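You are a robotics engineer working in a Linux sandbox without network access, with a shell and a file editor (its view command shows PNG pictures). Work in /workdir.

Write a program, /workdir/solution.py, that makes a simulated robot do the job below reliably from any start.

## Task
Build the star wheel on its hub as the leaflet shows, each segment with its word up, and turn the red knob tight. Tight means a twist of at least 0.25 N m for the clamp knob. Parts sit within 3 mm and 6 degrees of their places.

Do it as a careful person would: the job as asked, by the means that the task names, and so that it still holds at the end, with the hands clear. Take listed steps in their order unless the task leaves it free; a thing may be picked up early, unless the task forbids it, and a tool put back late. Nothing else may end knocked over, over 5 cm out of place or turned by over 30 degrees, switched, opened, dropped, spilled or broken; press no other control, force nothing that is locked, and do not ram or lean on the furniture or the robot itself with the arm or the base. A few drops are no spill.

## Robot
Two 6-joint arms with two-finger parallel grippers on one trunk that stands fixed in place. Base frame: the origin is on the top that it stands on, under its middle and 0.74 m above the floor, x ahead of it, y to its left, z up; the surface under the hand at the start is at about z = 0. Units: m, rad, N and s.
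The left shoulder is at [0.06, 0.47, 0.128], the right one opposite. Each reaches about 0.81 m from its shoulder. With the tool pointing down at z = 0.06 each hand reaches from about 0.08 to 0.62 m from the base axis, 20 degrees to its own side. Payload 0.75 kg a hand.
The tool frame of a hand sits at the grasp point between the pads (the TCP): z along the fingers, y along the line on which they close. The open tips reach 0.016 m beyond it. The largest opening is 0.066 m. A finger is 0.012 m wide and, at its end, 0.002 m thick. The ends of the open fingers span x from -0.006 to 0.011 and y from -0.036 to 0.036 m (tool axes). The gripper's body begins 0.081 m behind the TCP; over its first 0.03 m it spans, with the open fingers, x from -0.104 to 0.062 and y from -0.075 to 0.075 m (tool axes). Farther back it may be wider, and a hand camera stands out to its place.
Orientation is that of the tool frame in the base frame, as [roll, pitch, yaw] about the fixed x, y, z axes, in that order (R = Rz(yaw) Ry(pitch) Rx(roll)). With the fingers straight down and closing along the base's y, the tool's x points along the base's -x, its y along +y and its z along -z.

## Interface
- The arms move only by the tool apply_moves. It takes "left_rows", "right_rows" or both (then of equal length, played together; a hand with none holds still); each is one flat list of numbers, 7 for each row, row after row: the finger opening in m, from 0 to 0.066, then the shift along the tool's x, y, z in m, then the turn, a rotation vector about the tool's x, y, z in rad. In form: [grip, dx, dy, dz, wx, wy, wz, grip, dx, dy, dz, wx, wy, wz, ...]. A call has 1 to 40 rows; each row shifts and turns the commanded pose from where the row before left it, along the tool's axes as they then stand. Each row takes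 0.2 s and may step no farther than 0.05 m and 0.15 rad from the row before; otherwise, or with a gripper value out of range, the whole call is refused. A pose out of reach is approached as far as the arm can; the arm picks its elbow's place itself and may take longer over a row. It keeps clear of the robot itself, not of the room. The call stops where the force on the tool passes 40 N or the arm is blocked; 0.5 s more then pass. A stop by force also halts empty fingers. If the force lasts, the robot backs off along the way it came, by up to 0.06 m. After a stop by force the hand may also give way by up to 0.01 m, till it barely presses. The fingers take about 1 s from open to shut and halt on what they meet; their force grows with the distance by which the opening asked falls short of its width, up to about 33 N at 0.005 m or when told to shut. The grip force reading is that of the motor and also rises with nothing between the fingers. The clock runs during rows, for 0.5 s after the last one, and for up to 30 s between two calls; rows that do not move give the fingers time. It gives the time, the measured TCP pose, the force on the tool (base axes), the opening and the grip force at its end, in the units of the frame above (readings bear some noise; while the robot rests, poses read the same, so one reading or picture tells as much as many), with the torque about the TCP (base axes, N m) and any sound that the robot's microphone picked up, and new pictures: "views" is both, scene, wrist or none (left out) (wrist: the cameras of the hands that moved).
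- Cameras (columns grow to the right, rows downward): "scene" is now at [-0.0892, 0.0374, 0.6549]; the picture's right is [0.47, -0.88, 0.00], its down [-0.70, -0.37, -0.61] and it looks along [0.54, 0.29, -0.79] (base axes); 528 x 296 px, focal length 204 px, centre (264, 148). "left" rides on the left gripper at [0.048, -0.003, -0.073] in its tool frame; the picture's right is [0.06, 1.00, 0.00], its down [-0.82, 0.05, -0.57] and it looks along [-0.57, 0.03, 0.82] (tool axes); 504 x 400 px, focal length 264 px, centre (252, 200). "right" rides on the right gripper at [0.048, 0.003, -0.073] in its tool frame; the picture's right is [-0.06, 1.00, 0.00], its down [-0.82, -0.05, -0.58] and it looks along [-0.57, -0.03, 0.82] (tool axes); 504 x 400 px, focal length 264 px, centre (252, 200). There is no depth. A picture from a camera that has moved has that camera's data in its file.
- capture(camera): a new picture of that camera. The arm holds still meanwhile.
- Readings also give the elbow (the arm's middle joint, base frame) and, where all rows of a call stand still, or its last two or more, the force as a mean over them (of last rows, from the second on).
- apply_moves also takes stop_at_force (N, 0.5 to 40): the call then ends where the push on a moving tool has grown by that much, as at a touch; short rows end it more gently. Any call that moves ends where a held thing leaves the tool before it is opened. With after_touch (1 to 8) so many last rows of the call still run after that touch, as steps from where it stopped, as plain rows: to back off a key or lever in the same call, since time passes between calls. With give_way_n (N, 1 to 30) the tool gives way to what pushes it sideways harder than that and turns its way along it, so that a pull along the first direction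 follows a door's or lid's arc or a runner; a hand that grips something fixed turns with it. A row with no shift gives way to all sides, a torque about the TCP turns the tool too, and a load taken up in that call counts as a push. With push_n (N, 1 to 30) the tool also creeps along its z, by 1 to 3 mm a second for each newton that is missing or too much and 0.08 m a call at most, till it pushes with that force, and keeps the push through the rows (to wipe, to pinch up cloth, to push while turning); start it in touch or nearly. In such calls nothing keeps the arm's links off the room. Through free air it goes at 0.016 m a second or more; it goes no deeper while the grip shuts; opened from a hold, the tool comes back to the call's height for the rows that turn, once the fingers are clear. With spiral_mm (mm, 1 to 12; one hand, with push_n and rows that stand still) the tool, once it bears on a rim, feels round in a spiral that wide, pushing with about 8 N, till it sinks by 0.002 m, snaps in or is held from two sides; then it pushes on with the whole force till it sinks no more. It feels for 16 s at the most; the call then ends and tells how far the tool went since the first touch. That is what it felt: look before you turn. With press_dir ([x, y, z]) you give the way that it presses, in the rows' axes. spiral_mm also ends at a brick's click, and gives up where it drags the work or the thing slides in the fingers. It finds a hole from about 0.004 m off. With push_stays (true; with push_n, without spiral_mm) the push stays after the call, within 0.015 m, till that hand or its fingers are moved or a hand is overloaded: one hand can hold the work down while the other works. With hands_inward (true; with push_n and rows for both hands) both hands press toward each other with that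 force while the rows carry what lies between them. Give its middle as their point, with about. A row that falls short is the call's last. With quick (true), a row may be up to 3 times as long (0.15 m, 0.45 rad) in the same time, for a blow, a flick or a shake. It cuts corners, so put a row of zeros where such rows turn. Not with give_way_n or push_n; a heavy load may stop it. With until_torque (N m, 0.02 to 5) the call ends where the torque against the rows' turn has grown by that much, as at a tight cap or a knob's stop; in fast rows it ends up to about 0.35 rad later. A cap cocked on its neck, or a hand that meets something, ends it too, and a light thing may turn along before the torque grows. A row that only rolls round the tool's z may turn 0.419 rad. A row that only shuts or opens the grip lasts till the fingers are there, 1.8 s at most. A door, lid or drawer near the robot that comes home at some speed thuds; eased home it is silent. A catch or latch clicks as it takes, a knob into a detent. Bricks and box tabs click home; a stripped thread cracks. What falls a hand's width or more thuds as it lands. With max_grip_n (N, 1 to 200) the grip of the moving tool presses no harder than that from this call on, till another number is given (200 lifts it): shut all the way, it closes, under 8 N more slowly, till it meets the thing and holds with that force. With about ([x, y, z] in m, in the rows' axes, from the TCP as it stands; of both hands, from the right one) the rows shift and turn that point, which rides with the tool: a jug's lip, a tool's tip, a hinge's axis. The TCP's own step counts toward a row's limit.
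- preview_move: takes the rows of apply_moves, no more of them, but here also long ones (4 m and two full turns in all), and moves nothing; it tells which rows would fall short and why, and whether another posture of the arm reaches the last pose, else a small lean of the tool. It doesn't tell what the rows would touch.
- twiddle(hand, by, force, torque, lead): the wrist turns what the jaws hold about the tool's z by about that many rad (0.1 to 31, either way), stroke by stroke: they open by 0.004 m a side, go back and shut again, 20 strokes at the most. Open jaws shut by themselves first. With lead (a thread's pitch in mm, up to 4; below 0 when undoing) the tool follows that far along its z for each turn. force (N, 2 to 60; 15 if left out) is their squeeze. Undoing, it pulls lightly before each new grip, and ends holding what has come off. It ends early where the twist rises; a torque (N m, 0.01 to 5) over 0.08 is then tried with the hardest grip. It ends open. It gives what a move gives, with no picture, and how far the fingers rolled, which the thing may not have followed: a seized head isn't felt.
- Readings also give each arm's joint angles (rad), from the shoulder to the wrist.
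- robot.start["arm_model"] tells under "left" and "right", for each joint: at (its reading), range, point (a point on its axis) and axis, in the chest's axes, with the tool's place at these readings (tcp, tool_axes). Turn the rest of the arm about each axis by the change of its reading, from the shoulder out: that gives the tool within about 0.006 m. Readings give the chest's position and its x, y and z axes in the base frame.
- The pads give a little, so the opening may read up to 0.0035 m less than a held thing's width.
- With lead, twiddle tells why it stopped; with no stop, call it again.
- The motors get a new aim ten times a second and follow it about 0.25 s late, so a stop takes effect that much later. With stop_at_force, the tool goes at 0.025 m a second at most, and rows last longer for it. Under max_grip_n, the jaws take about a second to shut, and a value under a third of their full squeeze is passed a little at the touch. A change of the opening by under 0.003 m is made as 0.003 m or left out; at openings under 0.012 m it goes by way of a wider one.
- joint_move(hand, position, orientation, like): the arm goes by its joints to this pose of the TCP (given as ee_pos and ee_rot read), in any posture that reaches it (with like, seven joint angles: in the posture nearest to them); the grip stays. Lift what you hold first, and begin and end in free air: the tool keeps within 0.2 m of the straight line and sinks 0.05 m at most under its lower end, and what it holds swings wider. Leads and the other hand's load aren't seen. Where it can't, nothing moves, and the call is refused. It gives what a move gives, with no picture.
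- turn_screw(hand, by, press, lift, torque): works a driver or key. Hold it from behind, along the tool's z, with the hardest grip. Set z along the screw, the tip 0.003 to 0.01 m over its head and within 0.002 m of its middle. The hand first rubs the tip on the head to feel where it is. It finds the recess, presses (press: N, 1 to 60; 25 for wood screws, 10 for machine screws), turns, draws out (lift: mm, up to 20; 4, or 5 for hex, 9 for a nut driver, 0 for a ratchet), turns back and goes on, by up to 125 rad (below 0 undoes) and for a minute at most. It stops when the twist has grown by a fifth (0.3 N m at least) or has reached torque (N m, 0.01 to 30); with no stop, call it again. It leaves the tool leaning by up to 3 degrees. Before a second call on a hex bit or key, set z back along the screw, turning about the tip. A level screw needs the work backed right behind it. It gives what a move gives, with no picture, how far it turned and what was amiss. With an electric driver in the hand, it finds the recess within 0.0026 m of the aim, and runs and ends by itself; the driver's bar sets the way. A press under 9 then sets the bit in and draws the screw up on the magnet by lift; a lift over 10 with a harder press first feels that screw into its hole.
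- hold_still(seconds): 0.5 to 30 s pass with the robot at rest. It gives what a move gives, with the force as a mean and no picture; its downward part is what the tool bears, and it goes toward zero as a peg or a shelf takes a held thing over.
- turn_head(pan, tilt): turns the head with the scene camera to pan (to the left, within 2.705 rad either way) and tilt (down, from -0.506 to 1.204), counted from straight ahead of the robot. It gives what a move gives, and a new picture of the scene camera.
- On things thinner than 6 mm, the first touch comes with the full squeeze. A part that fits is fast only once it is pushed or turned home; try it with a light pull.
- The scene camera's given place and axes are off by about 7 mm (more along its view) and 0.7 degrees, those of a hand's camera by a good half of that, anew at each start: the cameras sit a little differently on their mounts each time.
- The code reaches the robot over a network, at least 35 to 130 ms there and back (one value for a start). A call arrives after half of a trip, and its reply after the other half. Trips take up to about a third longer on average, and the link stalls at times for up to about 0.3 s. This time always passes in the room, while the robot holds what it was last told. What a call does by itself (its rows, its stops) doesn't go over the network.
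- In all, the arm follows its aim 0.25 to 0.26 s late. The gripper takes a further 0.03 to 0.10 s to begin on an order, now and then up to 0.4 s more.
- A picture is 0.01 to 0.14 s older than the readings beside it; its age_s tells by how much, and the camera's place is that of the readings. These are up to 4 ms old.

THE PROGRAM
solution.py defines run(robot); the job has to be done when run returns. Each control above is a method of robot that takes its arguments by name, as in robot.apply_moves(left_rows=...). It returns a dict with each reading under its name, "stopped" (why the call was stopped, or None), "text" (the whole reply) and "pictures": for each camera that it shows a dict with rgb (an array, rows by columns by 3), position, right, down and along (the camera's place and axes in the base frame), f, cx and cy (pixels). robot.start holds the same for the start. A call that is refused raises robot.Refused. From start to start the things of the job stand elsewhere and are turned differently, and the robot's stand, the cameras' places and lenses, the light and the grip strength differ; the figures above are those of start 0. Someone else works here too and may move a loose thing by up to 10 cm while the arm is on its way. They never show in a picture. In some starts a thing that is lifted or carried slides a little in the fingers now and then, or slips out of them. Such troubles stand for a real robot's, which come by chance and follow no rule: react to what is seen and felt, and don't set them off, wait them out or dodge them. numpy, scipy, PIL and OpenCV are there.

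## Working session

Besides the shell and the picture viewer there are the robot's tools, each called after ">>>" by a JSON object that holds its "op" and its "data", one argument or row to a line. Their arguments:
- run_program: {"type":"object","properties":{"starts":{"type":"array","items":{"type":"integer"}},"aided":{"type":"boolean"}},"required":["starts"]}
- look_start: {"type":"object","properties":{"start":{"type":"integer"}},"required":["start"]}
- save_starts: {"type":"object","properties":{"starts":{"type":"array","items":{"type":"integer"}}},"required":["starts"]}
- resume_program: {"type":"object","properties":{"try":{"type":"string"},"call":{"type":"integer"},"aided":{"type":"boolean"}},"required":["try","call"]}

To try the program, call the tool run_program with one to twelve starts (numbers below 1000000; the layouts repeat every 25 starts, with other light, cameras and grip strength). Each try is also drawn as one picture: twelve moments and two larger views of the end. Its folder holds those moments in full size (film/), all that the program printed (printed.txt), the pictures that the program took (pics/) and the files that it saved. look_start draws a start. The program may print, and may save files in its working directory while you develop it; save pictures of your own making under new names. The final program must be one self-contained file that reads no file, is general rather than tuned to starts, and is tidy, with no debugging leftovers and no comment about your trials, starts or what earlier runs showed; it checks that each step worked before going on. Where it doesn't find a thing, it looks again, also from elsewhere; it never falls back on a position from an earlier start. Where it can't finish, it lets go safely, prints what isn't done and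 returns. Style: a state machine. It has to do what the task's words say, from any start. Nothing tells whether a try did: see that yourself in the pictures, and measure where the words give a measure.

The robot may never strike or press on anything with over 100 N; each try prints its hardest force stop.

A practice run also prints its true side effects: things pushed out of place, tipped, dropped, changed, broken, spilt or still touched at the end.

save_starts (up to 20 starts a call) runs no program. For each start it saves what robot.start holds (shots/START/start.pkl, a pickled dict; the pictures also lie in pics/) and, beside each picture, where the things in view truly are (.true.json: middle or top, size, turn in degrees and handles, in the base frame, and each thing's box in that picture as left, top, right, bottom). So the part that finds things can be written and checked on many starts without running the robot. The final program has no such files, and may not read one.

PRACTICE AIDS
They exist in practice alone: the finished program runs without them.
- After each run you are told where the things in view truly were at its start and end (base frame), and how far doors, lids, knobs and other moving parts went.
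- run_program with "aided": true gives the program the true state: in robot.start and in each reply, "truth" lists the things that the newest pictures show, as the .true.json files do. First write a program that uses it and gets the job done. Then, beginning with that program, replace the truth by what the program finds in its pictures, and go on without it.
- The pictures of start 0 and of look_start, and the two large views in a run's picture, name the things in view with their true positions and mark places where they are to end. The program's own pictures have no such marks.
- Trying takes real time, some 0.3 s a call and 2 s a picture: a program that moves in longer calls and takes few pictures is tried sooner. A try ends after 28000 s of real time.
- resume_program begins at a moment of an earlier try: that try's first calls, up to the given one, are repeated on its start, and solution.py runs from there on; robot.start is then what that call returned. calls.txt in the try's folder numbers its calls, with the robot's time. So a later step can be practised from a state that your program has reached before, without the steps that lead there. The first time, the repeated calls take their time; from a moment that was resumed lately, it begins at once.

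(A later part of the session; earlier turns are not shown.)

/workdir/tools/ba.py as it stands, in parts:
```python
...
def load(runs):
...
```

>>> {"op": "run_program", "data": {
  "starts": [7000,7001,7002,7003,7004,7005,7006,7007,7008,7009,7010,7011]
}}

```text
start 7000: the program ran to its end; ended at 808 s after 647 calls; force stops 0; side effects: none; picture: runs/040_start7000/film.png
truly, at the start (base frame, m): star wheel hub middle [0.367, 0.235, 0.046], turned -53.0 degrees; green star segment middle [0.2, 0.386, 0.007], turned -172.0 degrees; spacer block middle [0.27, 0.095, 0.014], turned 113.0 degrees; white star segment middle [0.241, -0.02, 0.006], turned 11.0 degrees; green star segment middle [0.329, 0.411, 0.007], turned -95.0 degrees; spacer block middle [0.491, 0.273, 0.014], turned 17.0 degrees; white star segment middle [0.379, -0.009, 0.006], turned 100.0 degrees; green star segment middle [0.449, 0.434, 0.007], turned 112.0 degrees; spacer block middle [0.234, 0.19, 0.014], turned -166.0 degrees; white star segment middle [0.503, 0.03, 0.006], turned -89.0 degrees; clamp knob middle [0.498, 0.147, 0.018], turned 88.0 degrees; solenoid coil middle [0.396, -0.268, 0.015], turned -90.0 degrees; valve island leaflet middle [0.666, -0.452, 0.133], turned -90.0 degrees; blue valve middle [0.292, -0.268, 0.013], turned -90.0 degrees; fittings block middle [0.432, -0.698, 0.01], turned -90.0 degrees; pressure gauge middle [0.46, -0.733, 0.039], turned -90.0 degrees
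truly, at the end (base frame, m): star wheel hub middle [0.365, 0.235, 0.046], turned -46.0 degrees; white star segment middle [0.405, 0.224, 0.07], turned 75.0 degrees; green star segment middle [0.336, 0.206, 0.029], turned -46.0 degrees; white star segment middle [0.355, 0.275, 0.07], turned -166.0 degrees; white star segment middle [0.336, 0.207, 0.07], turned -45.0 degrees; clamp knob middle [0.365, 0.235, 0.094], turned 86.0 degrees; solenoid coil middle [0.396, -0.268, 0.015], turned -90.0 degrees; valve island leaflet middle [0.666, -0.452, 0.133], turned -90.0 degrees; blue valve middle [0.292, -0.268, 0.013], turned -90.0 degrees; fittings block middle [0.432, -0.698, 0.01], turned -90.0 degrees; pressure gauge middle [0.46, -0.733, 0.039], turned -90.0 degrees; solenoid coil middle [0.396, -0.208, 0.015], turned -90.0 degrees; red valve middle [0.292, -0.208, 0.013], turned -90.0 degrees; solenoid coil middle [0.396, -0.148, 0.015], turned -90.0 degrees; green valve middle [0.292, -0.148, 0.013], turned -90.0 degrees
The star wheel is built and its knob is tight (0.43 N m).

start 7001: the program ran to its end; ended at 844 s after 633 calls; force stops 0; side effects: none; picture: runs/040_start7001/film.png
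truly, at the start (base frame, m): star wheel hub middle [0.473, 0.271, 0.046], turned 118.0 degrees; green star segment middle [0.202, 0.491, 0.007], turned -106.0 degrees; spacer block middle [0.167, 0.222, 0.014], turned -118.0 degrees; white star segment middle [0.203, 0.099, 0.006], turned -170.0 degrees; green star segment middle [0.3, 0.293, 0.007], turned -95.0 degrees; spacer block middle [0.419, 0.386, 0.014], turned -31.0 degrees; white star segment middle [0.362, 0.001, 0.006], turned -77.0 degrees; green star segment middle [0.405, 0.49, 0.007], turned -20.0 degrees; spacer block middle [0.176, 0.329, 0.014], turned -166.0 degrees; white star segment middle [0.491, -0.017, 0.006], turned 82.0 degrees; clamp knob middle [0.391, 0.147, 0.018], turned 101.0 degrees; solenoid coil middle [0.396, -0.268, 0.015], turned -90.0 degrees; valve island leaflet middle [0.666, -0.452, 0.133], turned -90.0 degrees; blue valve middle [0.292, -0.268, 0.013], turned -90.0 degrees; fittings block middle [0.432, -0.698, 0.01], turned -90.0 degrees; solenoid coil middle [0.396, -0.208, 0.015], turned -90.0 degrees
truly, at the end (base frame, m): star wheel hub middle [0.47, 0.27, 0.046], turned 124.0 degrees; white star segment middle [0.433, 0.288, 0.07], turned -116.0 degrees; green star segment middle [0.433, 0.288, 0.029], turned -117.0 degrees; white star segment middle [0.473, 0.229, 0.07], turned 4.0 degrees; green star segment middle [0.472, 0.229, 0.029], turned 3.0 degrees; white star segment middle [0.504, 0.293, 0.07], turned 124.0 degrees; clamp knob middle [0.47, 0.27, 0.094], turned 134.0 degrees; solenoid coil middle [0.396, -0.268, 0.015], turned -90.0 degrees; valve island leaflet middle [0.666, -0.452, 0.133], turned -90.0 degrees; blue valve middle [0.292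, -0.268, 0.013], turned -90.0 degrees; fittings block middle [0.432, -0.698, 0.01], turned -90.0 degrees; solenoid coil middle [0.396, -0.208, 0.015], turned -90.0 degrees; red valve middle [0.292, -0.208, 0.013], turned -90.0 degrees; solenoid coil middle [0.396, -0.148, 0.015], turned -90.0 degrees; green valve middle [0.292, -0.148, 0.013], turned -90.0 degrees
The star wheel is built and its knob is tight (0.49 N m).

start 7002: the program ran to its end; ended at 773 s after 577 calls; force stops 0; side effects: none; picture: runs/040_start7002/film.png
truly, at the start (base frame, m): star wheel hub middle [0.306, 0.22, 0.046], turned -110.0 degrees; green star segment middle [0.287, 0.525, 0.007], turned -7.0 degrees; spacer block middle [0.204, 0.212, 0.014], turned -85.0 degrees; white star segment middle [0.138, -0.02, 0.006], turned 84.0 degrees; green star segment middle [0.043, 0.18, 0.007], turned -69.0 degrees; spacer block middle [0.175, 0.109, 0.014], turned -70.0 degrees; white star segment middle [0.272, -0.003, 0.006], turned -67.0 degrees; green star segment middle [0.321, 0.403, 0.007], turned -157.0 degrees; spacer block middle [0.434, 0.204, 0.014], turned -94.0 degrees; white star segment middle [0.395, 0.015, 0.006], turned -96.0 degrees; clamp knob middle [0.194, 0.389, 0.018], turned 112.0 degrees; valve island leaflet middle [0.566, -0.452, 0.133], turned -90.0 degrees; solenoid coil middle [0.296, -0.268, 0.015], turned -90.0 degrees; fittings block middle [0.332, -0.698, 0.01], turned -90.0 degrees; solenoid coil middle [0.296, -0.208, 0.015], turned -90.0 degrees; blue valve middle [0.192, -0.268, 0.013], turned -90.0 degrees
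truly, at the end (base frame, m): star wheel hub middle [0.306, 0.221, 0.046], turned -105.0 degrees; green star segment middle [0.266, 0.232, 0.029], turned -104.0 degrees; white star segment middle [0.334, 0.25, 0.07], turned 136.0 degrees; green star segment middle [0.316, 0.182, 0.029], turned 15.0 degrees; white star segment middle [0.266, 0.231, 0.07], turned -104.0 degrees; white star segment middle [0.317, 0.181, 0.07], turned 15.0 degrees; clamp knob middle [0.306, 0.221, 0.094], turned 28.0 degrees; valve island leaflet middle [0.566, -0.452, 0.133], turned -90.0 degrees; solenoid coil middle [0.296, -0.268, 0.015], turned -90.0 degrees; fittings block middle [0.332, -0.698, 0.01], turned -90.0 degrees; solenoid coil middle [0.296, -0.208, 0.015], turned -90.0 degrees; blue valve middle [0.192, -0.268, 0.013], turned -90.0 degrees; red valve middle [0.192, -0.208, 0.013], turned -90.0 degrees; solenoid coil middle [0.296, -0.148, 0.015], turned -90.0 degrees; green valve middle [0.192, -0.148, 0.013], turned -90.0 degrees
The star wheel is built and its knob is tight (0.41 N m).

start 7003: the program ran to its end; ended at 779 s after 600 calls; force stops 0; side effects: none; picture: runs/040_start7003/film.png
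truly, at the start (base frame, m): star wheel hub middle [0.349, 0.173, 0.046], turned 113.0 degrees; green star segment middle [0.265, 0.49, 0.007], turned 79.0 degrees; spacer block middle [0.186, 0.198, 0.014], turned -28.0 degrees; white star segment middle [0.195, 0.087, 0.006], turned 170.0 degrees; green star segment middle [0.384, 0.427, 0.007], turned 88.0 degrees; spacer block middle [0.277, 0.296, 0.014], turned 12.0 degrees; white star segment middle [0.354, -0.001, 0.006], turned -86.0 degrees; green star segment middle [0.505, 0.432, 0.007], turned 109.0 degrees; spacer block middle [0.427, 0.306, 0.014], turned 163.0 degrees; white star segment middle [0.484, -0.029, 0.006], turned -99.0 degrees; clamp knob middle [0.525, 0.227, 0.018], turned 93.0 degrees; green valve middle [0.292, -0.148, 0.013], turned -90.0 degrees; solenoid coil middle [0.396, -0.148, 0.015], turned -90.0 degrees; red valve middle [0.292, -0.208, 0.013], turned -90.0 degrees; solenoid coil middle [0.396, -0.208, 0.015], turned -90.0 degrees; blue valve middle [0.292, -0.268, 0.013], turned -90.0 degrees
truly, at the end (base frame, m): star wheel hub middle [0.351, 0.17, 0.046], turned 118.0 degrees; green star segment middle [0.35, 0.129, 0.029], turned -2.0 degrees; white star segment middle [0.316, 0.192, 0.07], turned -122.0 degrees; green star segment middle [0.316, 0.192, 0.029], turned -122.0 degrees; white star segment middle [0.35, 0.129, 0.07], turned -2.0 degrees; white star segment middle [0.388, 0.189, 0.07], turned 118.0 degrees; clamp knob middle [0.351, 0.17, 0.094], turned 70.0 degrees; blue valve middle [0.292, -0.268, 0.013], turned -90.0 degrees; solenoid coil middle [0.396, -0.268, 0.015], turned -90.0 degrees; red valve middle [0.292, -0.208, 0.013], turned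 -90.0 degrees; fittings block middle [0.432, -0.698, 0.01], turned -90.0 degrees; solenoid coil middle [0.396, -0.208, 0.015], turned -90.0 degrees; valve island leaflet middle [0.666, -0.452, 0.133], turned -90.0 degrees; green valve middle [0.292, -0.148, 0.013], turned -90.0 degrees; solenoid coil middle [0.396, -0.148, 0.015], turned -90.0 degrees
The star wheel is built and its knob is tight (0.45 N m).

start 7004: the program ran to its end; ended at 796 s after 597 calls; force stops 0; side effects: none; picture: runs/040_start7004/film.png
truly, at the start (base frame, m): star wheel hub middle [0.139, 0.335, 0.046], turned -53.0 degrees; green star segment middle [0.308, 0.481, 0.007], turned -98.0 degrees; spacer block middle [0.318, 0.01, 0.014], turned 102.0 degrees; white star segment middle [0.214, -0.045, 0.006], turned -54.0 degrees; green star segment middle [0.468, 0.311, 0.007], turned -33.0 degrees; spacer block middle [0.319, 0.342, 0.014], turned 18.0 degrees; white star segment middle [0.363, 0.157, 0.006], turned -95.0 degrees; green star segment middle [0.519, 0.509, 0.007], turned 85.0 degrees; spacer block middle [0.343, 0.269, 0.014], turned 174.0 degrees; white star segment middle [0.46, -0.026, 0.006], turned -39.0 degrees; clamp knob middle [0.488, 0.183, 0.018], turned -148.0 degrees; solenoid coil middle [0.396, -0.268, 0.015], turned -90.0 degrees; valve island leaflet middle [0.666, -0.452, 0.133], turned -90.0 degrees; blue valve middle [0.292, -0.268, 0.013], turned -90.0 degrees; fittings block middle [0.432, -0.698, 0.01], turned -90.0 degrees; solenoid coil middle [0.396, -0.208, 0.015], turned -90.0 degrees
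truly, at the end (base frame, m): star wheel hub middle [0.228, 0.246, 0.046], turned -63.0 degrees; white star segment middle [0.263, 0.223, 0.07], turned 58.0 degrees; green star segment middle [0.192, 0.227, 0.029], turned -62.0 degrees; white star segment middle [0.192, 0.227, 0.07], turned -62.0 degrees; white star segment middle [0.23, 0.286, 0.07], turned 178.0 degrees; clamp knob middle [0.228, 0.246, 0.094], turned -170.0 degrees; solenoid coil middle [0.396, -0.268, 0.015], turned -90.0 degrees; valve island leaflet middle [0.666, -0.452, 0.133], turned -90.0 degrees; blue valve middle [0.292, -0.268, 0.013], turned -90.0 degrees; fittings block middle [0.432, -0.698, 0.01], turned -90.0 degrees; solenoid coil middle [0.396, -0.208, 0.015], turned -90.0 degrees; red valve middle [0.292, -0.208, 0.013], turned -90.0 degrees; solenoid coil middle [0.396, -0.148, 0.015], turned -90.0 degrees; green valve middle [0.292, -0.148, 0.013], turned -90.0 degrees
The star wheel is built and its knob is tight (0.41 N m).

start 7005: the program ran to its end; ended at 839 s after 653 calls; force stops 0; side effects: none; picture: runs/040_start7005/film.png
truly, at the start (base frame, m): star wheel hub middle [0.305, 0.245, 0.046], turned -98.0 degrees; green star segment middle [0.227, 0.48, 0.007], turned -172.0 degrees; spacer block middle [0.187, 0.26, 0.014], turned 119.0 degrees; white star segment middle [0.263, 0.084, 0.006], turned 85.0 degrees; green star segment middle [0.384, 0.397, 0.007], turned -94.0 degrees; spacer block middle [0.276, 0.361, 0.014], turned -99.0 degrees; white star segment middle [0.358, -0.015, 0.006], turned -84.0 degrees; green star segment middle [0.488, 0.491, 0.007], turned 106.0 degrees; spacer block middle [0.466, 0.121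, 0.014], turned -41.0 degrees; white star segment middle [0.475, 0.0, 0.006], turned -89.0 degrees; clamp knob middle [0.513, 0.25, 0.018], turned 100.0 degrees; solenoid coil middle [0.396, -0.268, 0.015], turned -90.0 degrees; valve island leaflet middle [0.666, -0.452, 0.133], turned -90.0 degrees; blue valve middle [0.292, -0.268, 0.013], turned -90.0 degrees; fittings block middle [0.432, -0.698, 0.01], turned -90.0 degrees; pressure gauge middle [0.46, -0.733, 0.039], turned -90.0 degrees
truly, at the end (base frame, m): star wheel hub middle [0.305, 0.246, 0.046], turned -94.0 degrees; green star segment middle [0.323, 0.209, 0.029], turned 26.0 degrees; white star segment middle [0.327, 0.28, 0.07], turned 145.0 degrees; green star segment middle [0.264, 0.249, 0.029], turned -94.0 degrees; white star segment middle [0.264, 0.249, 0.07], turned -93.0 degrees; green star segment middle [0.328, 0.28, 0.029], turned 146.0 degrees; white star segment middle [0.323, 0.209, 0.07], turned 26.0 degrees; clamp knob middle [0.305, 0.246, 0.094], turned 98.0 degrees; solenoid coil middle [0.396, -0.268, 0.015], turned -90.0 degrees; valve island leaflet middle [0.666, -0.452, 0.133], turned -90.0 degrees; blue valve middle [0.292, -0.268, 0.013], turned -90.0 degrees; fittings block middle [0.432, -0.698, 0.01], turned -90.0 degrees; pressure gauge middle [0.46, -0.733, 0.039], turned -90.0 degrees; solenoid coil middle [0.396, -0.208, 0.015], turned -90.0 degrees; red valve middle [0.292, -0.208, 0.013], turned -90.0 degrees; solenoid coil middle [0.396, -0.148, 0.015], turned -90.0 degrees
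GRASP: lifting ended early: stopped in row 5 (left hand): the held thing left the tool; the commanded pose is now the measured one
The star wheel is built and its knob is tight (0.43 N m).

start 7006: the program ran to its end; ended at 750 s after 569 calls; force stops 0; side effects: none; picture: runs/040_start7006/film.png
truly, at the start (base frame, m): star wheel hub middle [0.351, 0.222, 0.046], turned -9.0 degrees; green star segment middle [0.253, 0.435, 0.007], turned 81.0 degrees; spacer block middle [0.227, 0.169, 0.014], turned 175.0 degrees; white star segment middle [0.27, 0.018, 0.006], turned -59.0 degrees; green star segment middle [0.368, 0.392, 0.007], turned -111.0 degrees; spacer block middle [0.186, 0.231, 0.014], turned -21.0 degrees; white star segment middle [0.384, 0.007, 0.006], turned -93.0 degrees; green star segment middle [0.488, 0.449, 0.007], turned -79.0 degrees; spacer block middle [0.483, 0.263, 0.014], turned -169.0 degrees; white star segment middle [0.488, -0.019, 0.006], turned -104.0 degrees; clamp knob middle [0.476, 0.153, 0.018], turned 157.0 degrees; solenoid coil middle [0.396, -0.268, 0.015], turned -90.0 degrees; valve island leaflet middle [0.666, -0.452, 0.133], turned -90.0 degrees; blue valve middle [0.292, -0.268, 0.013], turned -90.0 degrees; fittings block middle [0.432, -0.698, 0.01], turned -90.0 degrees; pressure gauge middle [0.46, -0.733, 0.039], turned -90.0 degrees
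truly, at the end (base frame, m): star wheel hub middle [0.35, 0.225, 0.046], turned -7.0 degrees; green star segment middle [0.345, 0.184, 0.029], turned -6.0 degrees; white star segment middle [0.345, 0.184, 0.07], turned -6.0 degrees; white star segment middle [0.317, 0.249, 0.07], turned -126.0 degrees; green star segment middle [0.317, 0.25, 0.029], turned -127.0 degrees; white star segment middle [0.387, 0.241, 0.07], turned 113.0 degrees; clamp knob middle [0.35, 0.225, 0.094], turned 125.0 degrees; solenoid coil middle [0.396, -0.268, 0.015], turned -90.0 degrees; valve island leaflet middle [0.666, -0.452, 0.133], turned -90.0 degrees; blue valve middle [0.292, -0.268, 0.013], turned -90.0 degrees; fittings block middle [0.432, -0.698, 0.01], turned -90.0 degrees; pressure gauge middle [0.46, -0.733, 0.039], turned -90.0 degrees; solenoid coil middle [0.396, -0.208, 0.015], turned -90.0 degrees; red valve middle [0.292, -0.208, 0.013], turned -90.0 degrees; solenoid coil middle [0.396, -0.148, 0.015], turned -90.0 degrees; green valve middle [0.292, -0.148, 0.013], turned -90.0 degrees
The star wheel is built and its knob is tight (0.47 N m).

start 7007: the program ran to its end; ended at 819 s after 643 calls; force stops 0; side effects: none; picture: runs/040_start7007/film.png
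truly, at the start (base frame, m): star wheel hub middle [0.373, 0.199, 0.046], turned -82.0 degrees; green star segment middle [0.205, 0.388, 0.007], turned 164.0 degrees; spacer block middle [0.219, 0.208, 0.014], turned 139.0 degrees; white star segment middle [0.158, -0.005, 0.006], turned 155.0 degrees; green star segment middle [0.356, 0.359, 0.007], turned -107.0 degrees; spacer block middle [0.146, 0.121, 0.014], turned -95.0 degrees; white star segment middle [0.326, 0.036, 0.006], turned -86.0 degrees; green star segment middle [0.491, 0.497, 0.007], turned 103.0 degrees; spacer block middle [0.492, 0.159, 0.014], turned -140.0 degrees; white star segment middle [0.447, 0.038, 0.006], turned -113.0 degrees; clamp knob middle [0.486, 0.38, 0.018], turned 178.0 degrees; green valve middle [0.292, -0.148, 0.013], turned -90.0 degrees; solenoid coil middle [0.396, -0.148, 0.015], turned -90.0 degrees; red valve middle [0.292, -0.208, 0.013], turned -90.0 degrees; solenoid coil middle [0.396, -0.208, 0.015], turned -90.0 degrees; blue valve middle [0.292, -0.268, 0.013], turned -90.0 degrees
truly, at the end (base frame, m): star wheel hub middle [0.372, 0.199, 0.046], turned -77.0 degrees; green star segment middle [0.384, 0.238, 0.029], turned 163.0 degrees; white star segment middle [0.385, 0.237, 0.07], turned 163.0 degrees; green star segment middle [0.332, 0.189, 0.029], turned -77.0 degrees; white star segment middle [0.333, 0.189, 0.07], turned -78.0 degrees; white star segment middle [0.4, 0.169, 0.07], turned 43.0 degrees; clamp knob middle [0.372, 0.199, 0.094], turned 116.0 degrees; blue valve middle [0.292, -0.268, 0.013], turned -90.0 degrees; solenoid coil middle [0.396, -0.268, 0.015], turned -90.0 degrees; red valve middle [0.292, -0.208, 0.013],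 turned -90.0 degrees; fittings block middle [0.432, -0.698, 0.01], turned -90.0 degrees; solenoid coil middle [0.396, -0.208, 0.015], turned -90.0 degrees; valve island leaflet middle [0.666, -0.452, 0.133], turned -90.0 degrees; green valve middle [0.292, -0.148, 0.013], turned -90.0 degrees; solenoid coil middle [0.396, -0.148, 0.015], turned -90.0 degrees
INSERT: a move ended early: stopped in row 5 (left hand): the held thing left the tool; the commanded pose is now the measured one
The star wheel is built and its knob is tight (0.44 N m).

start 7008: the program ran to its end; ended at 791 s after 582 calls; force stops 0; side effects: none; picture: runs/040_start7008/film.png
truly, at the start (base frame, m): star wheel hub middle [0.377, 0.223, 0.046], turned -90.0 degrees; green star segment middle [0.241, 0.487, 0.007], turned -60.0 degrees; spacer block middle [0.263, 0.301, 0.014], turned -102.0 degrees; white star segment middle [0.192, 0.049, 0.006], turned 124.0 degrees; green star segment middle [0.173, 0.332, 0.007], turned -97.0 degrees; spacer block middle [0.243, 0.187, 0.014], turned -125.0 degrees; white star segment middle [0.33, 0.0, 0.006], turned -91.0 degrees; green star segment middle [0.405, 0.466, 0.007], turned 5.0 degrees; spacer block middle [0.427, 0.329, 0.014], turned 55.0 degrees; white star segment middle [0.463, -0.029, 0.006], turned -103.0 degrees; clamp knob middle [0.484, 0.204, 0.018], turned -71.0 degrees; green valve middle [0.292, -0.147, 0.013], turned -90.0 degrees; solenoid coil middle [0.396, -0.147, 0.015], turned -90.0 degrees; red valve middle [0.292, -0.207, 0.013], turned -90.0 degrees; solenoid coil middle [0.396, -0.207, 0.015], turned -90.0 degrees; blue valve middle [0.292, -0.267, 0.013], turned -90.0 degrees
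truly, at the end (base frame, m): star wheel hub middle [0.377, 0.222, 0.046], turned -88.0 degrees; white star segment middle [0.396, 0.258, 0.07], turned 152.0 degrees; green star segment middle [0.399, 0.187, 0.029], turned 32.0 degrees; white star segment middle [0.336, 0.221, 0.07], turned -88.0 degrees; green star segment middle [0.336, 0.221, 0.029], turned -88.0 degrees; white star segment middle [0.399, 0.188, 0.07], turned 32.0 degrees; clamp knob middle [0.377, 0.222, 0.094], turned -76.0 degrees; blue valve middle [0.292, -0.267, 0.013], turned -90.0 degrees; solenoid coil middle [0.396, -0.267, 0.015], turned -90.0 degrees; fittings block middle [0.432, -0.697, 0.01], turned -90.0 degrees; red valve middle [0.292, -0.207, 0.013], turned -90.0 degrees; solenoid coil middle [0.396, -0.207, 0.015], turned -90.0 degrees; valve island leaflet middle [0.666, -0.452, 0.133], turned -90.0 degrees; green valve middle [0.292, -0.147, 0.013], turned -90.0 degrees; solenoid coil middle [0.396, -0.147, 0.015], turned -90.0 degrees
The star wheel is built and its knob is tight (0.40 N m).

start 7009: the program ran to its end; ended at 784 s after 614 calls; force stops 0; side effects: none; picture: runs/040_start7009/film.png
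truly, at the start (base frame, m): star wheel hub middle [0.356, 0.163, 0.046], turned -81.0 degrees; green star segment middle [0.127, 0.251, 0.007], turned -110.0 degrees; spacer block middle [0.195, 0.068, 0.014], turned -153.0 degrees; white star segment middle [0.295, 0.018, 0.006], turned -93.0 degrees; green star segment middle [0.368, 0.398, 0.007], turned -99.0 degrees; spacer block middle [0.207, 0.438, 0.014], turned 121.0 degrees; white star segment middle [0.383, 0.022, 0.006], turned -93.0 degrees; green star segment middle [0.499, 0.468, 0.007], turned -74.0 degrees; spacer block middle [0.482, 0.299, 0.014], turned 23.0 degrees; white star segment middle [0.493, 0.038, 0.006], turned -61.0 degrees; clamp knob middle [0.496, 0.191, 0.018], turned -135.0 degrees; green valve middle [0.292, -0.148, 0.013], turned -90.0 degrees; solenoid coil middle [0.396, -0.148, 0.015], turned -90.0 degrees; red valve middle [0.292, -0.208, 0.013], turned -90.0 degrees; solenoid coil middle [0.396, -0.208, 0.015], turned -90.0 degrees; blue valve middle [0.292, -0.268, 0.013], turned -90.0 degrees
truly, at the end (base frame, m): star wheel hub middle [0.354, 0.16, 0.046], turned -78.0 degrees; white star segment middle [0.314, 0.152, 0.07], turned -78.0 degrees; green star segment middle [0.367, 0.199, 0.029], turned 162.0 degrees; white star segment middle [0.367, 0.199, 0.07], turned 162.0 degrees; green star segment middle [0.314, 0.152, 0.029], turned -79.0 degrees; white star segment middle [0.381, 0.129, 0.07], turned 42.0 degrees; clamp knob middle [0.354, 0.16, 0.094], turned 172.0 degrees; blue valve middle [0.292, -0.268, 0.013], turned -90.0 degrees; solenoid coil middle [0.396, -0.268, 0.015], turned -90.0 degrees; fittings block middle [0.432, -0.698, 0.01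], turned -90.0 degrees; red valve middle [0.292, -0.208, 0.013], turned -90.0 degrees; pressure gauge middle [0.46, -0.733, 0.039], turned -90.0 degrees; solenoid coil middle [0.396, -0.208, 0.015], turned -90.0 degrees; valve island leaflet middle [0.666, -0.452, 0.133], turned -90.0 degrees; green valve middle [0.292, -0.148, 0.013], turned -90.0 degrees; solenoid coil middle [0.396, -0.148, 0.015], turned -90.0 degrees
The star wheel is built and its knob is tight (0.45 N m).

start 7010: the program ran to its end; ended at 867 s after 645 calls; force stops 0; side effects: none; picture: runs/040_start7010/film.png
truly, at the start (base frame, m): star wheel hub middle [0.337, 0.251, 0.046], turned -72.0 degrees; green star segment middle [0.22, 0.467, 0.007], turned -112.0 degrees; spacer block middle [0.145, 0.239, 0.014], turned -153.0 degrees; white star segment middle [0.155, 0.059, 0.006], turned -3.0 degrees; green star segment middle [0.418, 0.383, 0.007], turned 174.0 degrees; spacer block middle [0.172, 0.336, 0.014], turned 132.0 degrees; white star segment middle [0.308, 0.022, 0.006], turned -71.0 degrees; green star segment middle [0.499, 0.512, 0.007], turned 16.0 degrees; spacer block middle [0.489, 0.291, 0.014], turned -112.0 degrees; white star segment middle [0.454, -0.01, 0.006], turned -70.0 degrees; clamp knob middle [0.462, 0.195, 0.018], turned -78.0 degrees; solenoid coil middle [0.396, -0.268, 0.015], turned -90.0 degrees; valve island leaflet middle [0.666, -0.452, 0.133], turned -90.0 degrees; blue valve middle [0.292, -0.268, 0.013], turned -90.0 degrees; fittings block middle [0.432, -0.698, 0.01], turned -90.0 degrees; pressure gauge middle [0.46, -0.733, 0.039], turned -90.0 degrees
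truly, at the end (base frame, m): star wheel hub middle [0.339, 0.252, 0.046], turned -69.0 degrees; white star segment middle [0.301, 0.238, 0.07], turned -69.0 degrees; white star segment middle [0.345, 0.293, 0.07], turned 172.0 degrees; green star segment middle [0.301, 0.238, 0.029], turned -69.0 degrees; white star segment middle [0.371, 0.226, 0.07], turned 51.0 degrees; clamp knob middle [0.339, 0.252, 0.094], turned -118.0 degrees; solenoid coil middle [0.396, -0.268, 0.015], turned -90.0 degrees; valve island leaflet middle [0.666, -0.452, 0.133], turned -90.0 degrees; blue valve middle [0.292, -0.268, 0.013], turned -90.0 degrees; fittings block middle [0.432, -0.698, 0.01], turned -90.0 degrees; pressure gauge middle [0.46, -0.733, 0.039], turned -90.0 degrees; solenoid coil middle [0.396, -0.208, 0.015], turned -90.0 degrees; red valve middle [0.292, -0.208, 0.013], turned -90.0 degrees; solenoid coil middle [0.396, -0.148, 0.015], turned -90.0 degrees; green valve middle [0.292, -0.148, 0.013], turned -90.0 degrees
INSERT: a move ended early: stopped in row 1 (left hand): the held thing left the tool; the commanded pose is now the measured one
The star wheel is built and its knob is tight (0.42 N m).

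start 7011: the program ran to its end; ended at 792 s after 621 calls; force stops 0; side effects: none; picture: runs/040_start7011/film.png
truly, at the start (base frame, m): star wheel hub middle [0.354, 0.191, 0.046], turned -14.0 degrees; green star segment middle [0.223, 0.47, 0.007], turned 82.0 degrees; spacer block middle [0.174, 0.268, 0.014], turned -145.0 degrees; white star segment middle [0.24, -0.02, 0.006], turned -171.0 degrees; green star segment middle [0.371, 0.395, 0.007], turned -87.0 degrees; spacer block middle [0.169, 0.109, 0.014], turned -101.0 degrees; white star segment middle [0.368, 0.0, 0.006], turned -83.0 degrees; green star segment middle [0.475, 0.44, 0.007], turned -91.0 degrees; spacer block middle [0.479, 0.327, 0.014], turned 169.0 degrees; white star segment middle [0.466, -0.024, 0.006], turned -92.0 degrees; clamp knob middle [0.478, 0.234, 0.018], turned 71.0 degrees; solenoid coil middle [0.396, -0.268, 0.015], turned -90.0 degrees; valve island leaflet middle [0.666, -0.452, 0.133], turned -90.0 degrees; blue valve middle [0.292, -0.268, 0.013], turned -90.0 degrees; fittings block middle [0.432, -0.698, 0.01], turned -90.0 degrees; solenoid coil middle [0.396, -0.208, 0.015], turned -90.0 degrees
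truly, at the end (base frame, m): star wheel hub middle [0.355, 0.19, 0.046], turned -10.0 degrees; white star segment middle [0.324, 0.217, 0.07], turned -130.0 degrees; green star segment middle [0.348, 0.15, 0.029], turned -11.0 degrees; white star segment middle [0.348, 0.15, 0.07], turned -10.0 degrees; green star segment middle [0.324, 0.217, 0.029], turned -130.0 degrees; white star segment middle [0.394, 0.204, 0.07], turned 111.0 degrees; clamp knob middle [0.355, 0.19, 0.094], turned 62.0 degrees; solenoid coil middle [0.396, -0.268, 0.015], turned -90.0 degrees; valve island leaflet middle [0.666, -0.452, 0.133], turned -90.0 degrees; blue valve middle [0.292, -0.268, 0.013], turned -90.0 degrees; fittings block middle [0.432, -0.698, 0.01], turned -90.0 degrees; solenoid coil middle [0.396, -0.208, 0.015], turned -90.0 degrees; red valve middle [0.292, -0.208, 0.013], turned -90.0 degrees; solenoid coil middle [0.396, -0.148, 0.015], turned -90.0 degrees; green valve middle [0.292, -0.148, 0.013], turned -90.0 degrees
The star wheel is built and its knob is tight (0.41 N m).
```

```bash
cd /workdir && cat > tools/words.py <<'EOF'
import sys,glob,cv2,numpy as np,os
def blob(im,col):
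    h=cv2.cvtColor(cv2.GaussianBlur(im,(0,0),1.2),cv2.COLOR_BGR2HSV).astype(int)
    m=((h[...,0]>55)&(h[...,0]<92)&(h[...,1]>105)&(h[...,2]>45)) if col=='g' else (((h[...,0]<8)|(h[...,0]>172))&(h[...,1]>130)&(h[...,2]>70))
    m=cv2.morphologyEx(m.astype(np.uint8),cv2.MORPH_CLOSE,np.ones((9,9),np.uint8))
    cs=cv2.findContours(m,cv2.RETR_EXTERNAL,cv2.CHAIN_APPROX_SIMPLE)[0]
    if not cs: return None
    c=max(cs,key=cv2.contourArea);(x,y),r=cv2.minEnclosingCircle(c)
    return x,y,r,cv2.contourArea(c)/(np.pi*r*r+1)
def crop(im,x,y,r,S=250):
    M=np.array([[S/2/r,0,S/2-x*S/2/r],[0,S/2/r,S/2-y*S/2/r]])
    return cv2.warpAffine(im,M,(S,S),flags=cv2.INTER_CUBIC)
cells=[]
for d in sorted(glob.glob(f'/workdir/runs/{sys.argv[1]}*')):
    fs=sorted(glob.glob(d+'/pics/*_left.png'),key=lambda f:int(os.path.basename(f).split('_')[0]))
    ims=[cv2.imread(f) for f in fs];bs=[blob(i,'g') for i in ims]
    ok=[k for k,b in enumerate(bs) if b and 62<b[2]<112 and b[3]>0.62]
    first=ok[0] if ok else 0
    dark=lambda k:(crop(ims[k],*bs[k][:2],bs[k][2]*0.5,60).max(2)<75).mean()
    ok2=[k for k,b in enumerate(bs) if b and k>first and 62<b[2]<112 and b[3]>0.3]
    sp=max(ok2,key=dark) if ok2 else 0
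    b=blob(ims[-1],'r')
    row=[crop(ims[first],*bs[first][:2],bs[first][2]*1.05),crop(ims[sp],*bs[sp][:2],bs[sp][2]*1.05),crop(ims[-1],b[0],b[1]-22,100)]
    cv2.putText(row[0],d[-4:],(2,16),0,0.55,(0,255,255),2);cells.append(np.hstack(row))
while len(cells)%2: cells.append(cells[0]*0)
cv2.imwrite('/workdir/view/a.png',np.vstack([np.hstack(cells[k:k+2]) for k in range(0,len(cells),2)]))
EOF
python3 tools/words.py 040
```

```text
(no output)
```

View /workdir/view/a.png

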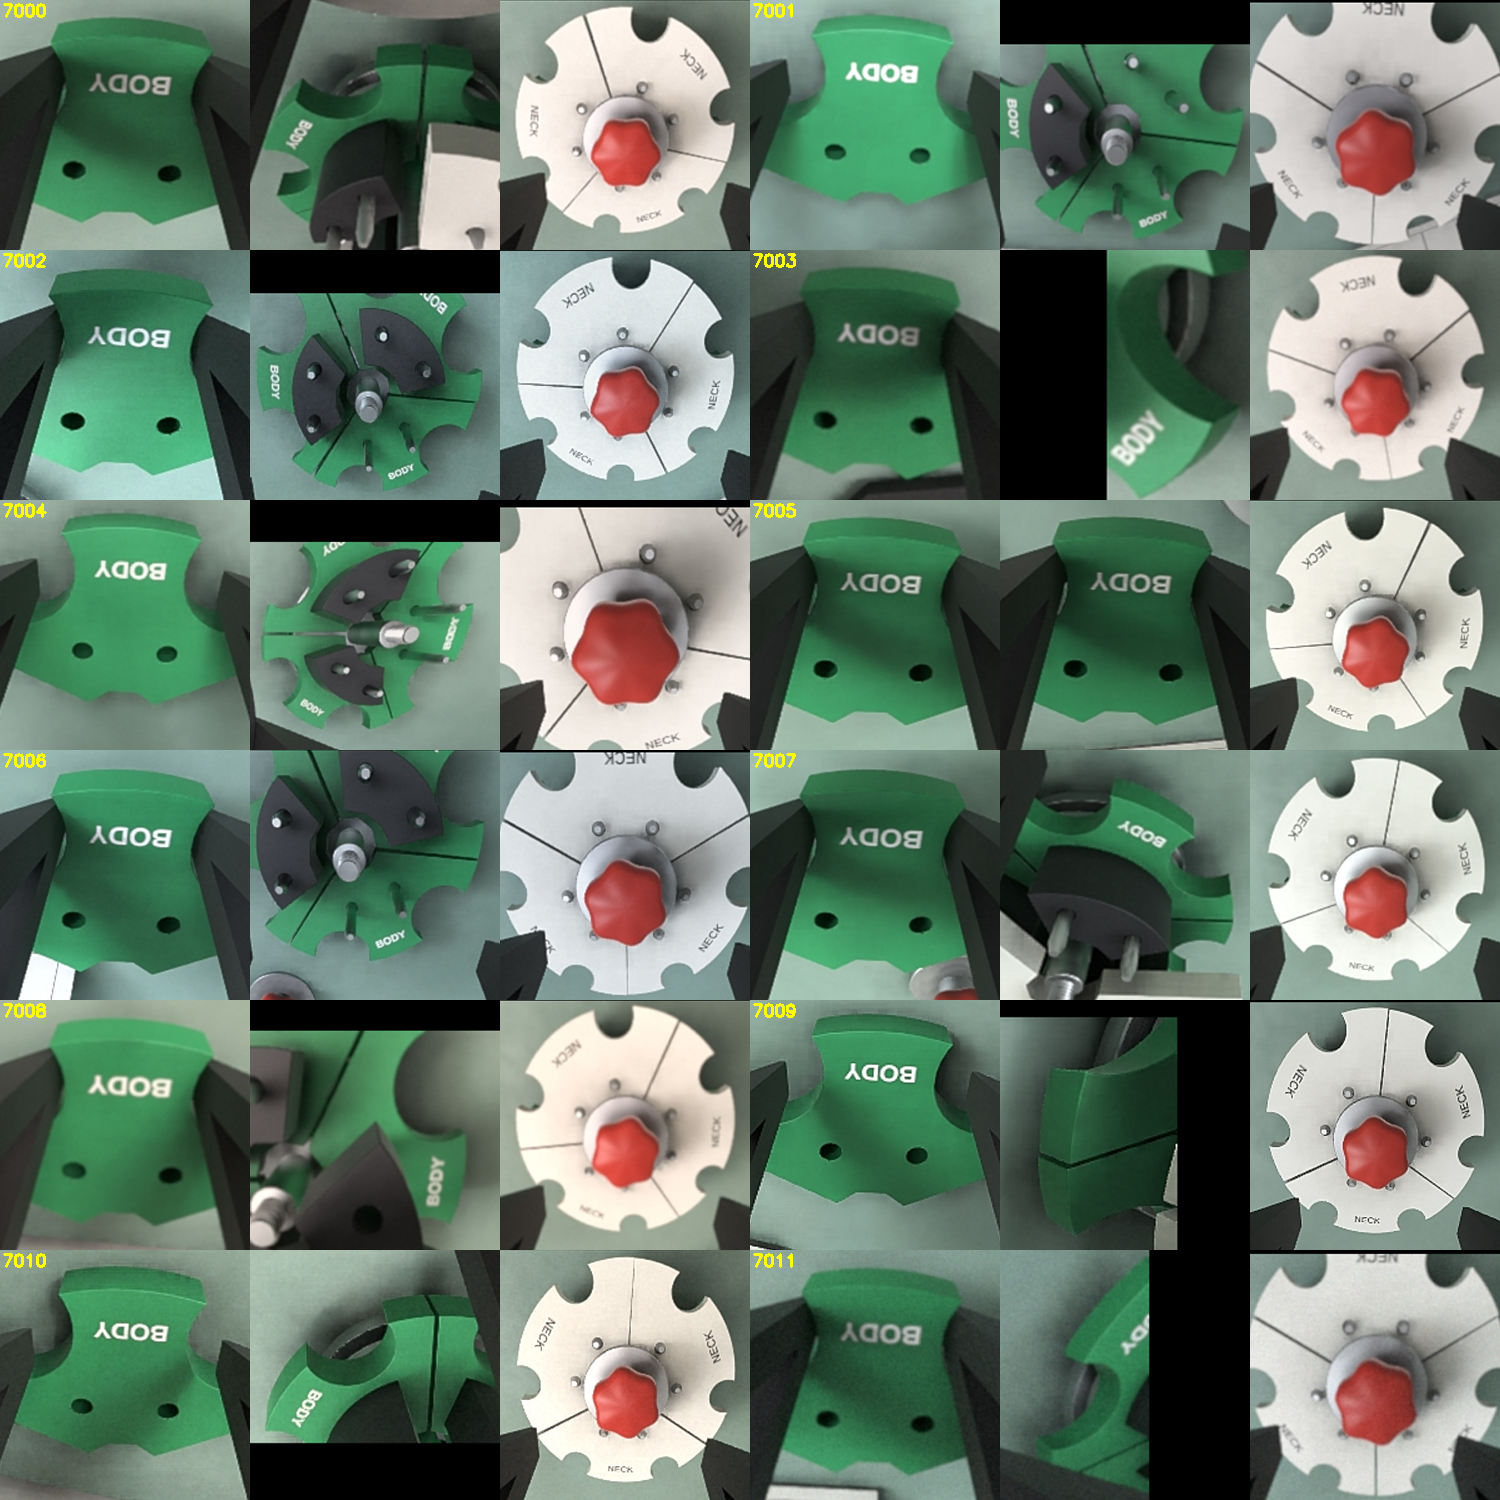

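```bash
cd /workdir && cat runs/040_start7000/pics/$(ls runs/040_start7000/pics | grep left.json | tail -1) | head -c 500; echo; cat > tools/words.py <<'EOF'
import sys,glob,cv2,numpy as np,os,json
S=250;R=0.092
g=(np.arange(S)-S/2+.5)/S*2*R;X,Y=np.meshgrid(g,-g);rad=np.hypot(X,Y);ang=np.arctan2(Y,X)
def top(f,im,xy,z):
    c=json.load(open(f[:-3]+'json'));P=np.stack([X+xy[0],Y+xy[1],X*0+z],-1)-c['position']
    d=np.maximum(P@c['along'],1e-3);u=c['cx']+c['f']*(P@c['right'])/d;v=c['cy']+c['f']*(P@c['down'])/d
    return cv2.remap(im,u.astype(np.float32),v.astype(np.float32),cv2.INTER_CUBIC)
def green(o):
    h=cv2.cvtColor(cv2.GaussianBlur(o,(0,0),1.2),cv2.COLOR_BGR2HSV).astype(int)
    return (h[...,0]>55)&(h[...,0]<92)&(h[...,1]>105)&(h[...,2]>45)
def redxy(f,im):
    c=json.load(open(f[:-3]+'json'));h=cv2.cvtColor(im,cv2.COLOR_BGR2HSV).astype(int)
    m=(((h[...,0]<8)|(h[...,0]>172))&(h[...,1]>130)&(h[...,2]>70)).astype(np.uint8)
    n,l,st,ce=cv2.connectedComponentsWithStats(m);u,v=ce[1+st[1:,4].argmax()]
    ray=np.array(c['along'])+np.array(c['right'])*(u-c['cx'])/c['f']+np.array(c['down'])*(v-c['cy'])/c['f']
    return (c['position']+ray*(0.107-c['position'][2])/ray[2])[:2]
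cells=[]
for d in sorted(glob.glob(f'/workdir/runs/{sys.argv[1]}*')):
    fs=sorted(glob.glob(d+'/pics/*_left.png'),key=lambda f:int(os.path.basename(f).split('_')[0]))
    ims=[cv2.imread(f) for f in fs];xy=redxy(fs[-1],ims[-1])
    tops=[top(f,i,xy,0.036) for f,i in zip(fs,ims)];ring=(rad>0.048)&(rad<0.072)
    sec=[ring&(np.floor((ang+np.pi)/np.pi*3)%6==k) for k in range(6)]
    score=np.array([min(green(o)[s].mean() for s in sec)+green(o)[ring].mean() for o in tops])
    a=int(score.argmax())
    inner=(rad>0.022)&(rad<0.044);isec=[inner&(np.floor((ang+np.pi)/np.pi*1.5)%3==k) for k in range(3)]
    tops2=[top(f,i,xy,0.06) for f,i in zip(fs,ims)]
    dark=lambda o:(o.max(2)<120)&~green(o)&(o.max(2)>8)
    b=max((k for k in range(a,len(fs)) if green(tops[k])[ring].mean()>0.25),key=lambda k:min(dark(tops2[k])[s].mean() for s in isec))
    row=[tops[a].copy(),tops2[b],top(fs[-1],ims[-1],xy,0.076)]
    cv2.putText(row[0],d[-4:],(2,16),0,0.55,(0,255,255),2);cells.append(np.hstack(row))
while len(cells)%2: cells.append(cells[0]*0)
cv2.imwrite('/workdir/view/a.png',np.vstack([np.hstack(cells[k:k+2]) for k in range(0,len(cells),2)]))
EOF
python3 tools/words.py 040
```

```text
{"position": [0.3082, 0.2774, 0.3039], "right": [0.5519, 0.8336, -0.0197], "down": [0.6831, -0.4384, 0.5841], "along": [0.4784, -0.3357, -0.8115], "f": 263.5, "cx": 252.0, "cy": 200.0, "age_s": 0.076}
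```

View /workdir/view/a.png

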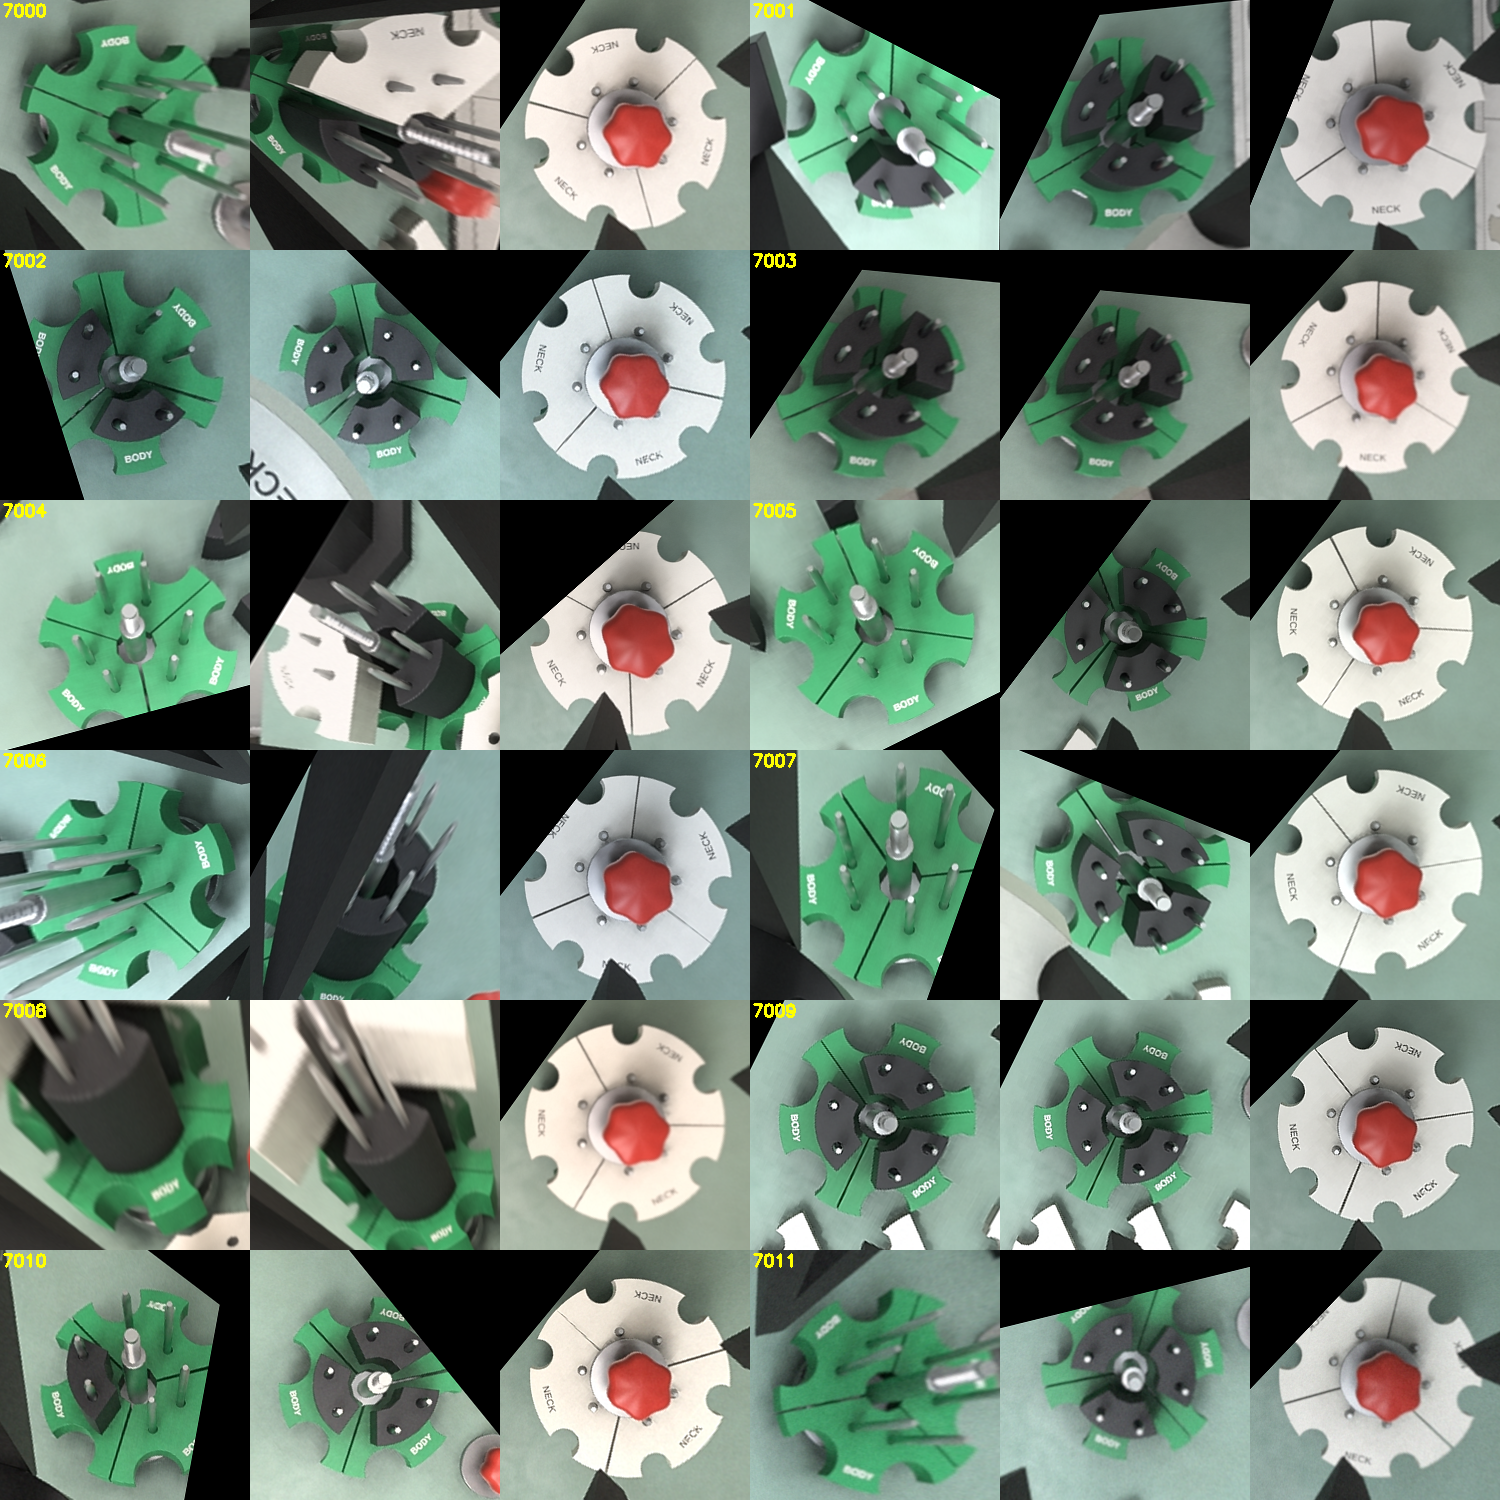

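```bash
cd /workdir && cat > tools/teeth.py <<'EOF'
import sys,glob,cv2,numpy as np,os,json
S=120;R=0.026
g=(np.arange(S)-S/2+.5)/S*2*R;X,Y=np.meshgrid(g,-g)
def green(o):
    h=cv2.cvtColor(cv2.GaussianBlur(o,(0,0),1.2),cv2.COLOR_BGR2HSV).astype(int)
    return (h[...,0]>55)&(h[...,0]<92)&(h[...,1]>105)&(h[...,2]>45)
def top(f,im,xy,z):
    c=json.load(open(f[:-3]+'json'));P=np.stack([X+xy[0],Y+xy[1],X*0+z],-1)-c['position']
    d=np.maximum(P@c['along'],1e-3);u=c['cx']+c['f']*(P@c['right'])/d;v=c['cy']+c['f']*(P@c['down'])/d
    o=cv2.remap(im,u.astype(np.float32),v.astype(np.float32),cv2.INTER_CUBIC)
    p=P[S//2,S//2];steep=-p[2]/np.linalg.norm(p)
    return o,green(o)[np.hypot(X,Y)<0.016].mean()*(o.max(2)>0).mean()*steep
cells=[]
for a in sys.argv[2:]:
    s,x,y,yaw=a.split(',');d=f'/workdir/runs/{sys.argv[1]}_start{s}'
    fs=sorted(glob.glob(d+'/pics/*_left.png'),key=lambda f:int(os.path.basename(f).split('_')[0]))
    fs=fs[int(len(fs)*0.42):];ims=[cv2.imread(f) for f in fs];row=[]
    for k in range(3):
        t=np.radians(float(yaw)-90+120*k);xy=(float(x)+0.06*np.cos(t),float(y)+0.06*np.sin(t))
        row+=[o.copy() for o,_ in sorted((top(f,i,xy,0.036) for f,i in zip(fs,ims)),key=lambda r:-r[1])[:2]]
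    cv2.putText(row[0],s,(2,14),0,0.5,(0,255,255),2);cells.append(np.hstack(row))
cv2.imwrite('/workdir/view/a.png',np.vstack(cells))
EOF
python3 tools/teeth.py 040 7000,0.365,0.235,-50 7001,0.47,0.27,121 7003,0.351,0.17,115 7007,0.372,0.199,-80 7008,0.377,0.222,-88
```

```text
(no output)
```

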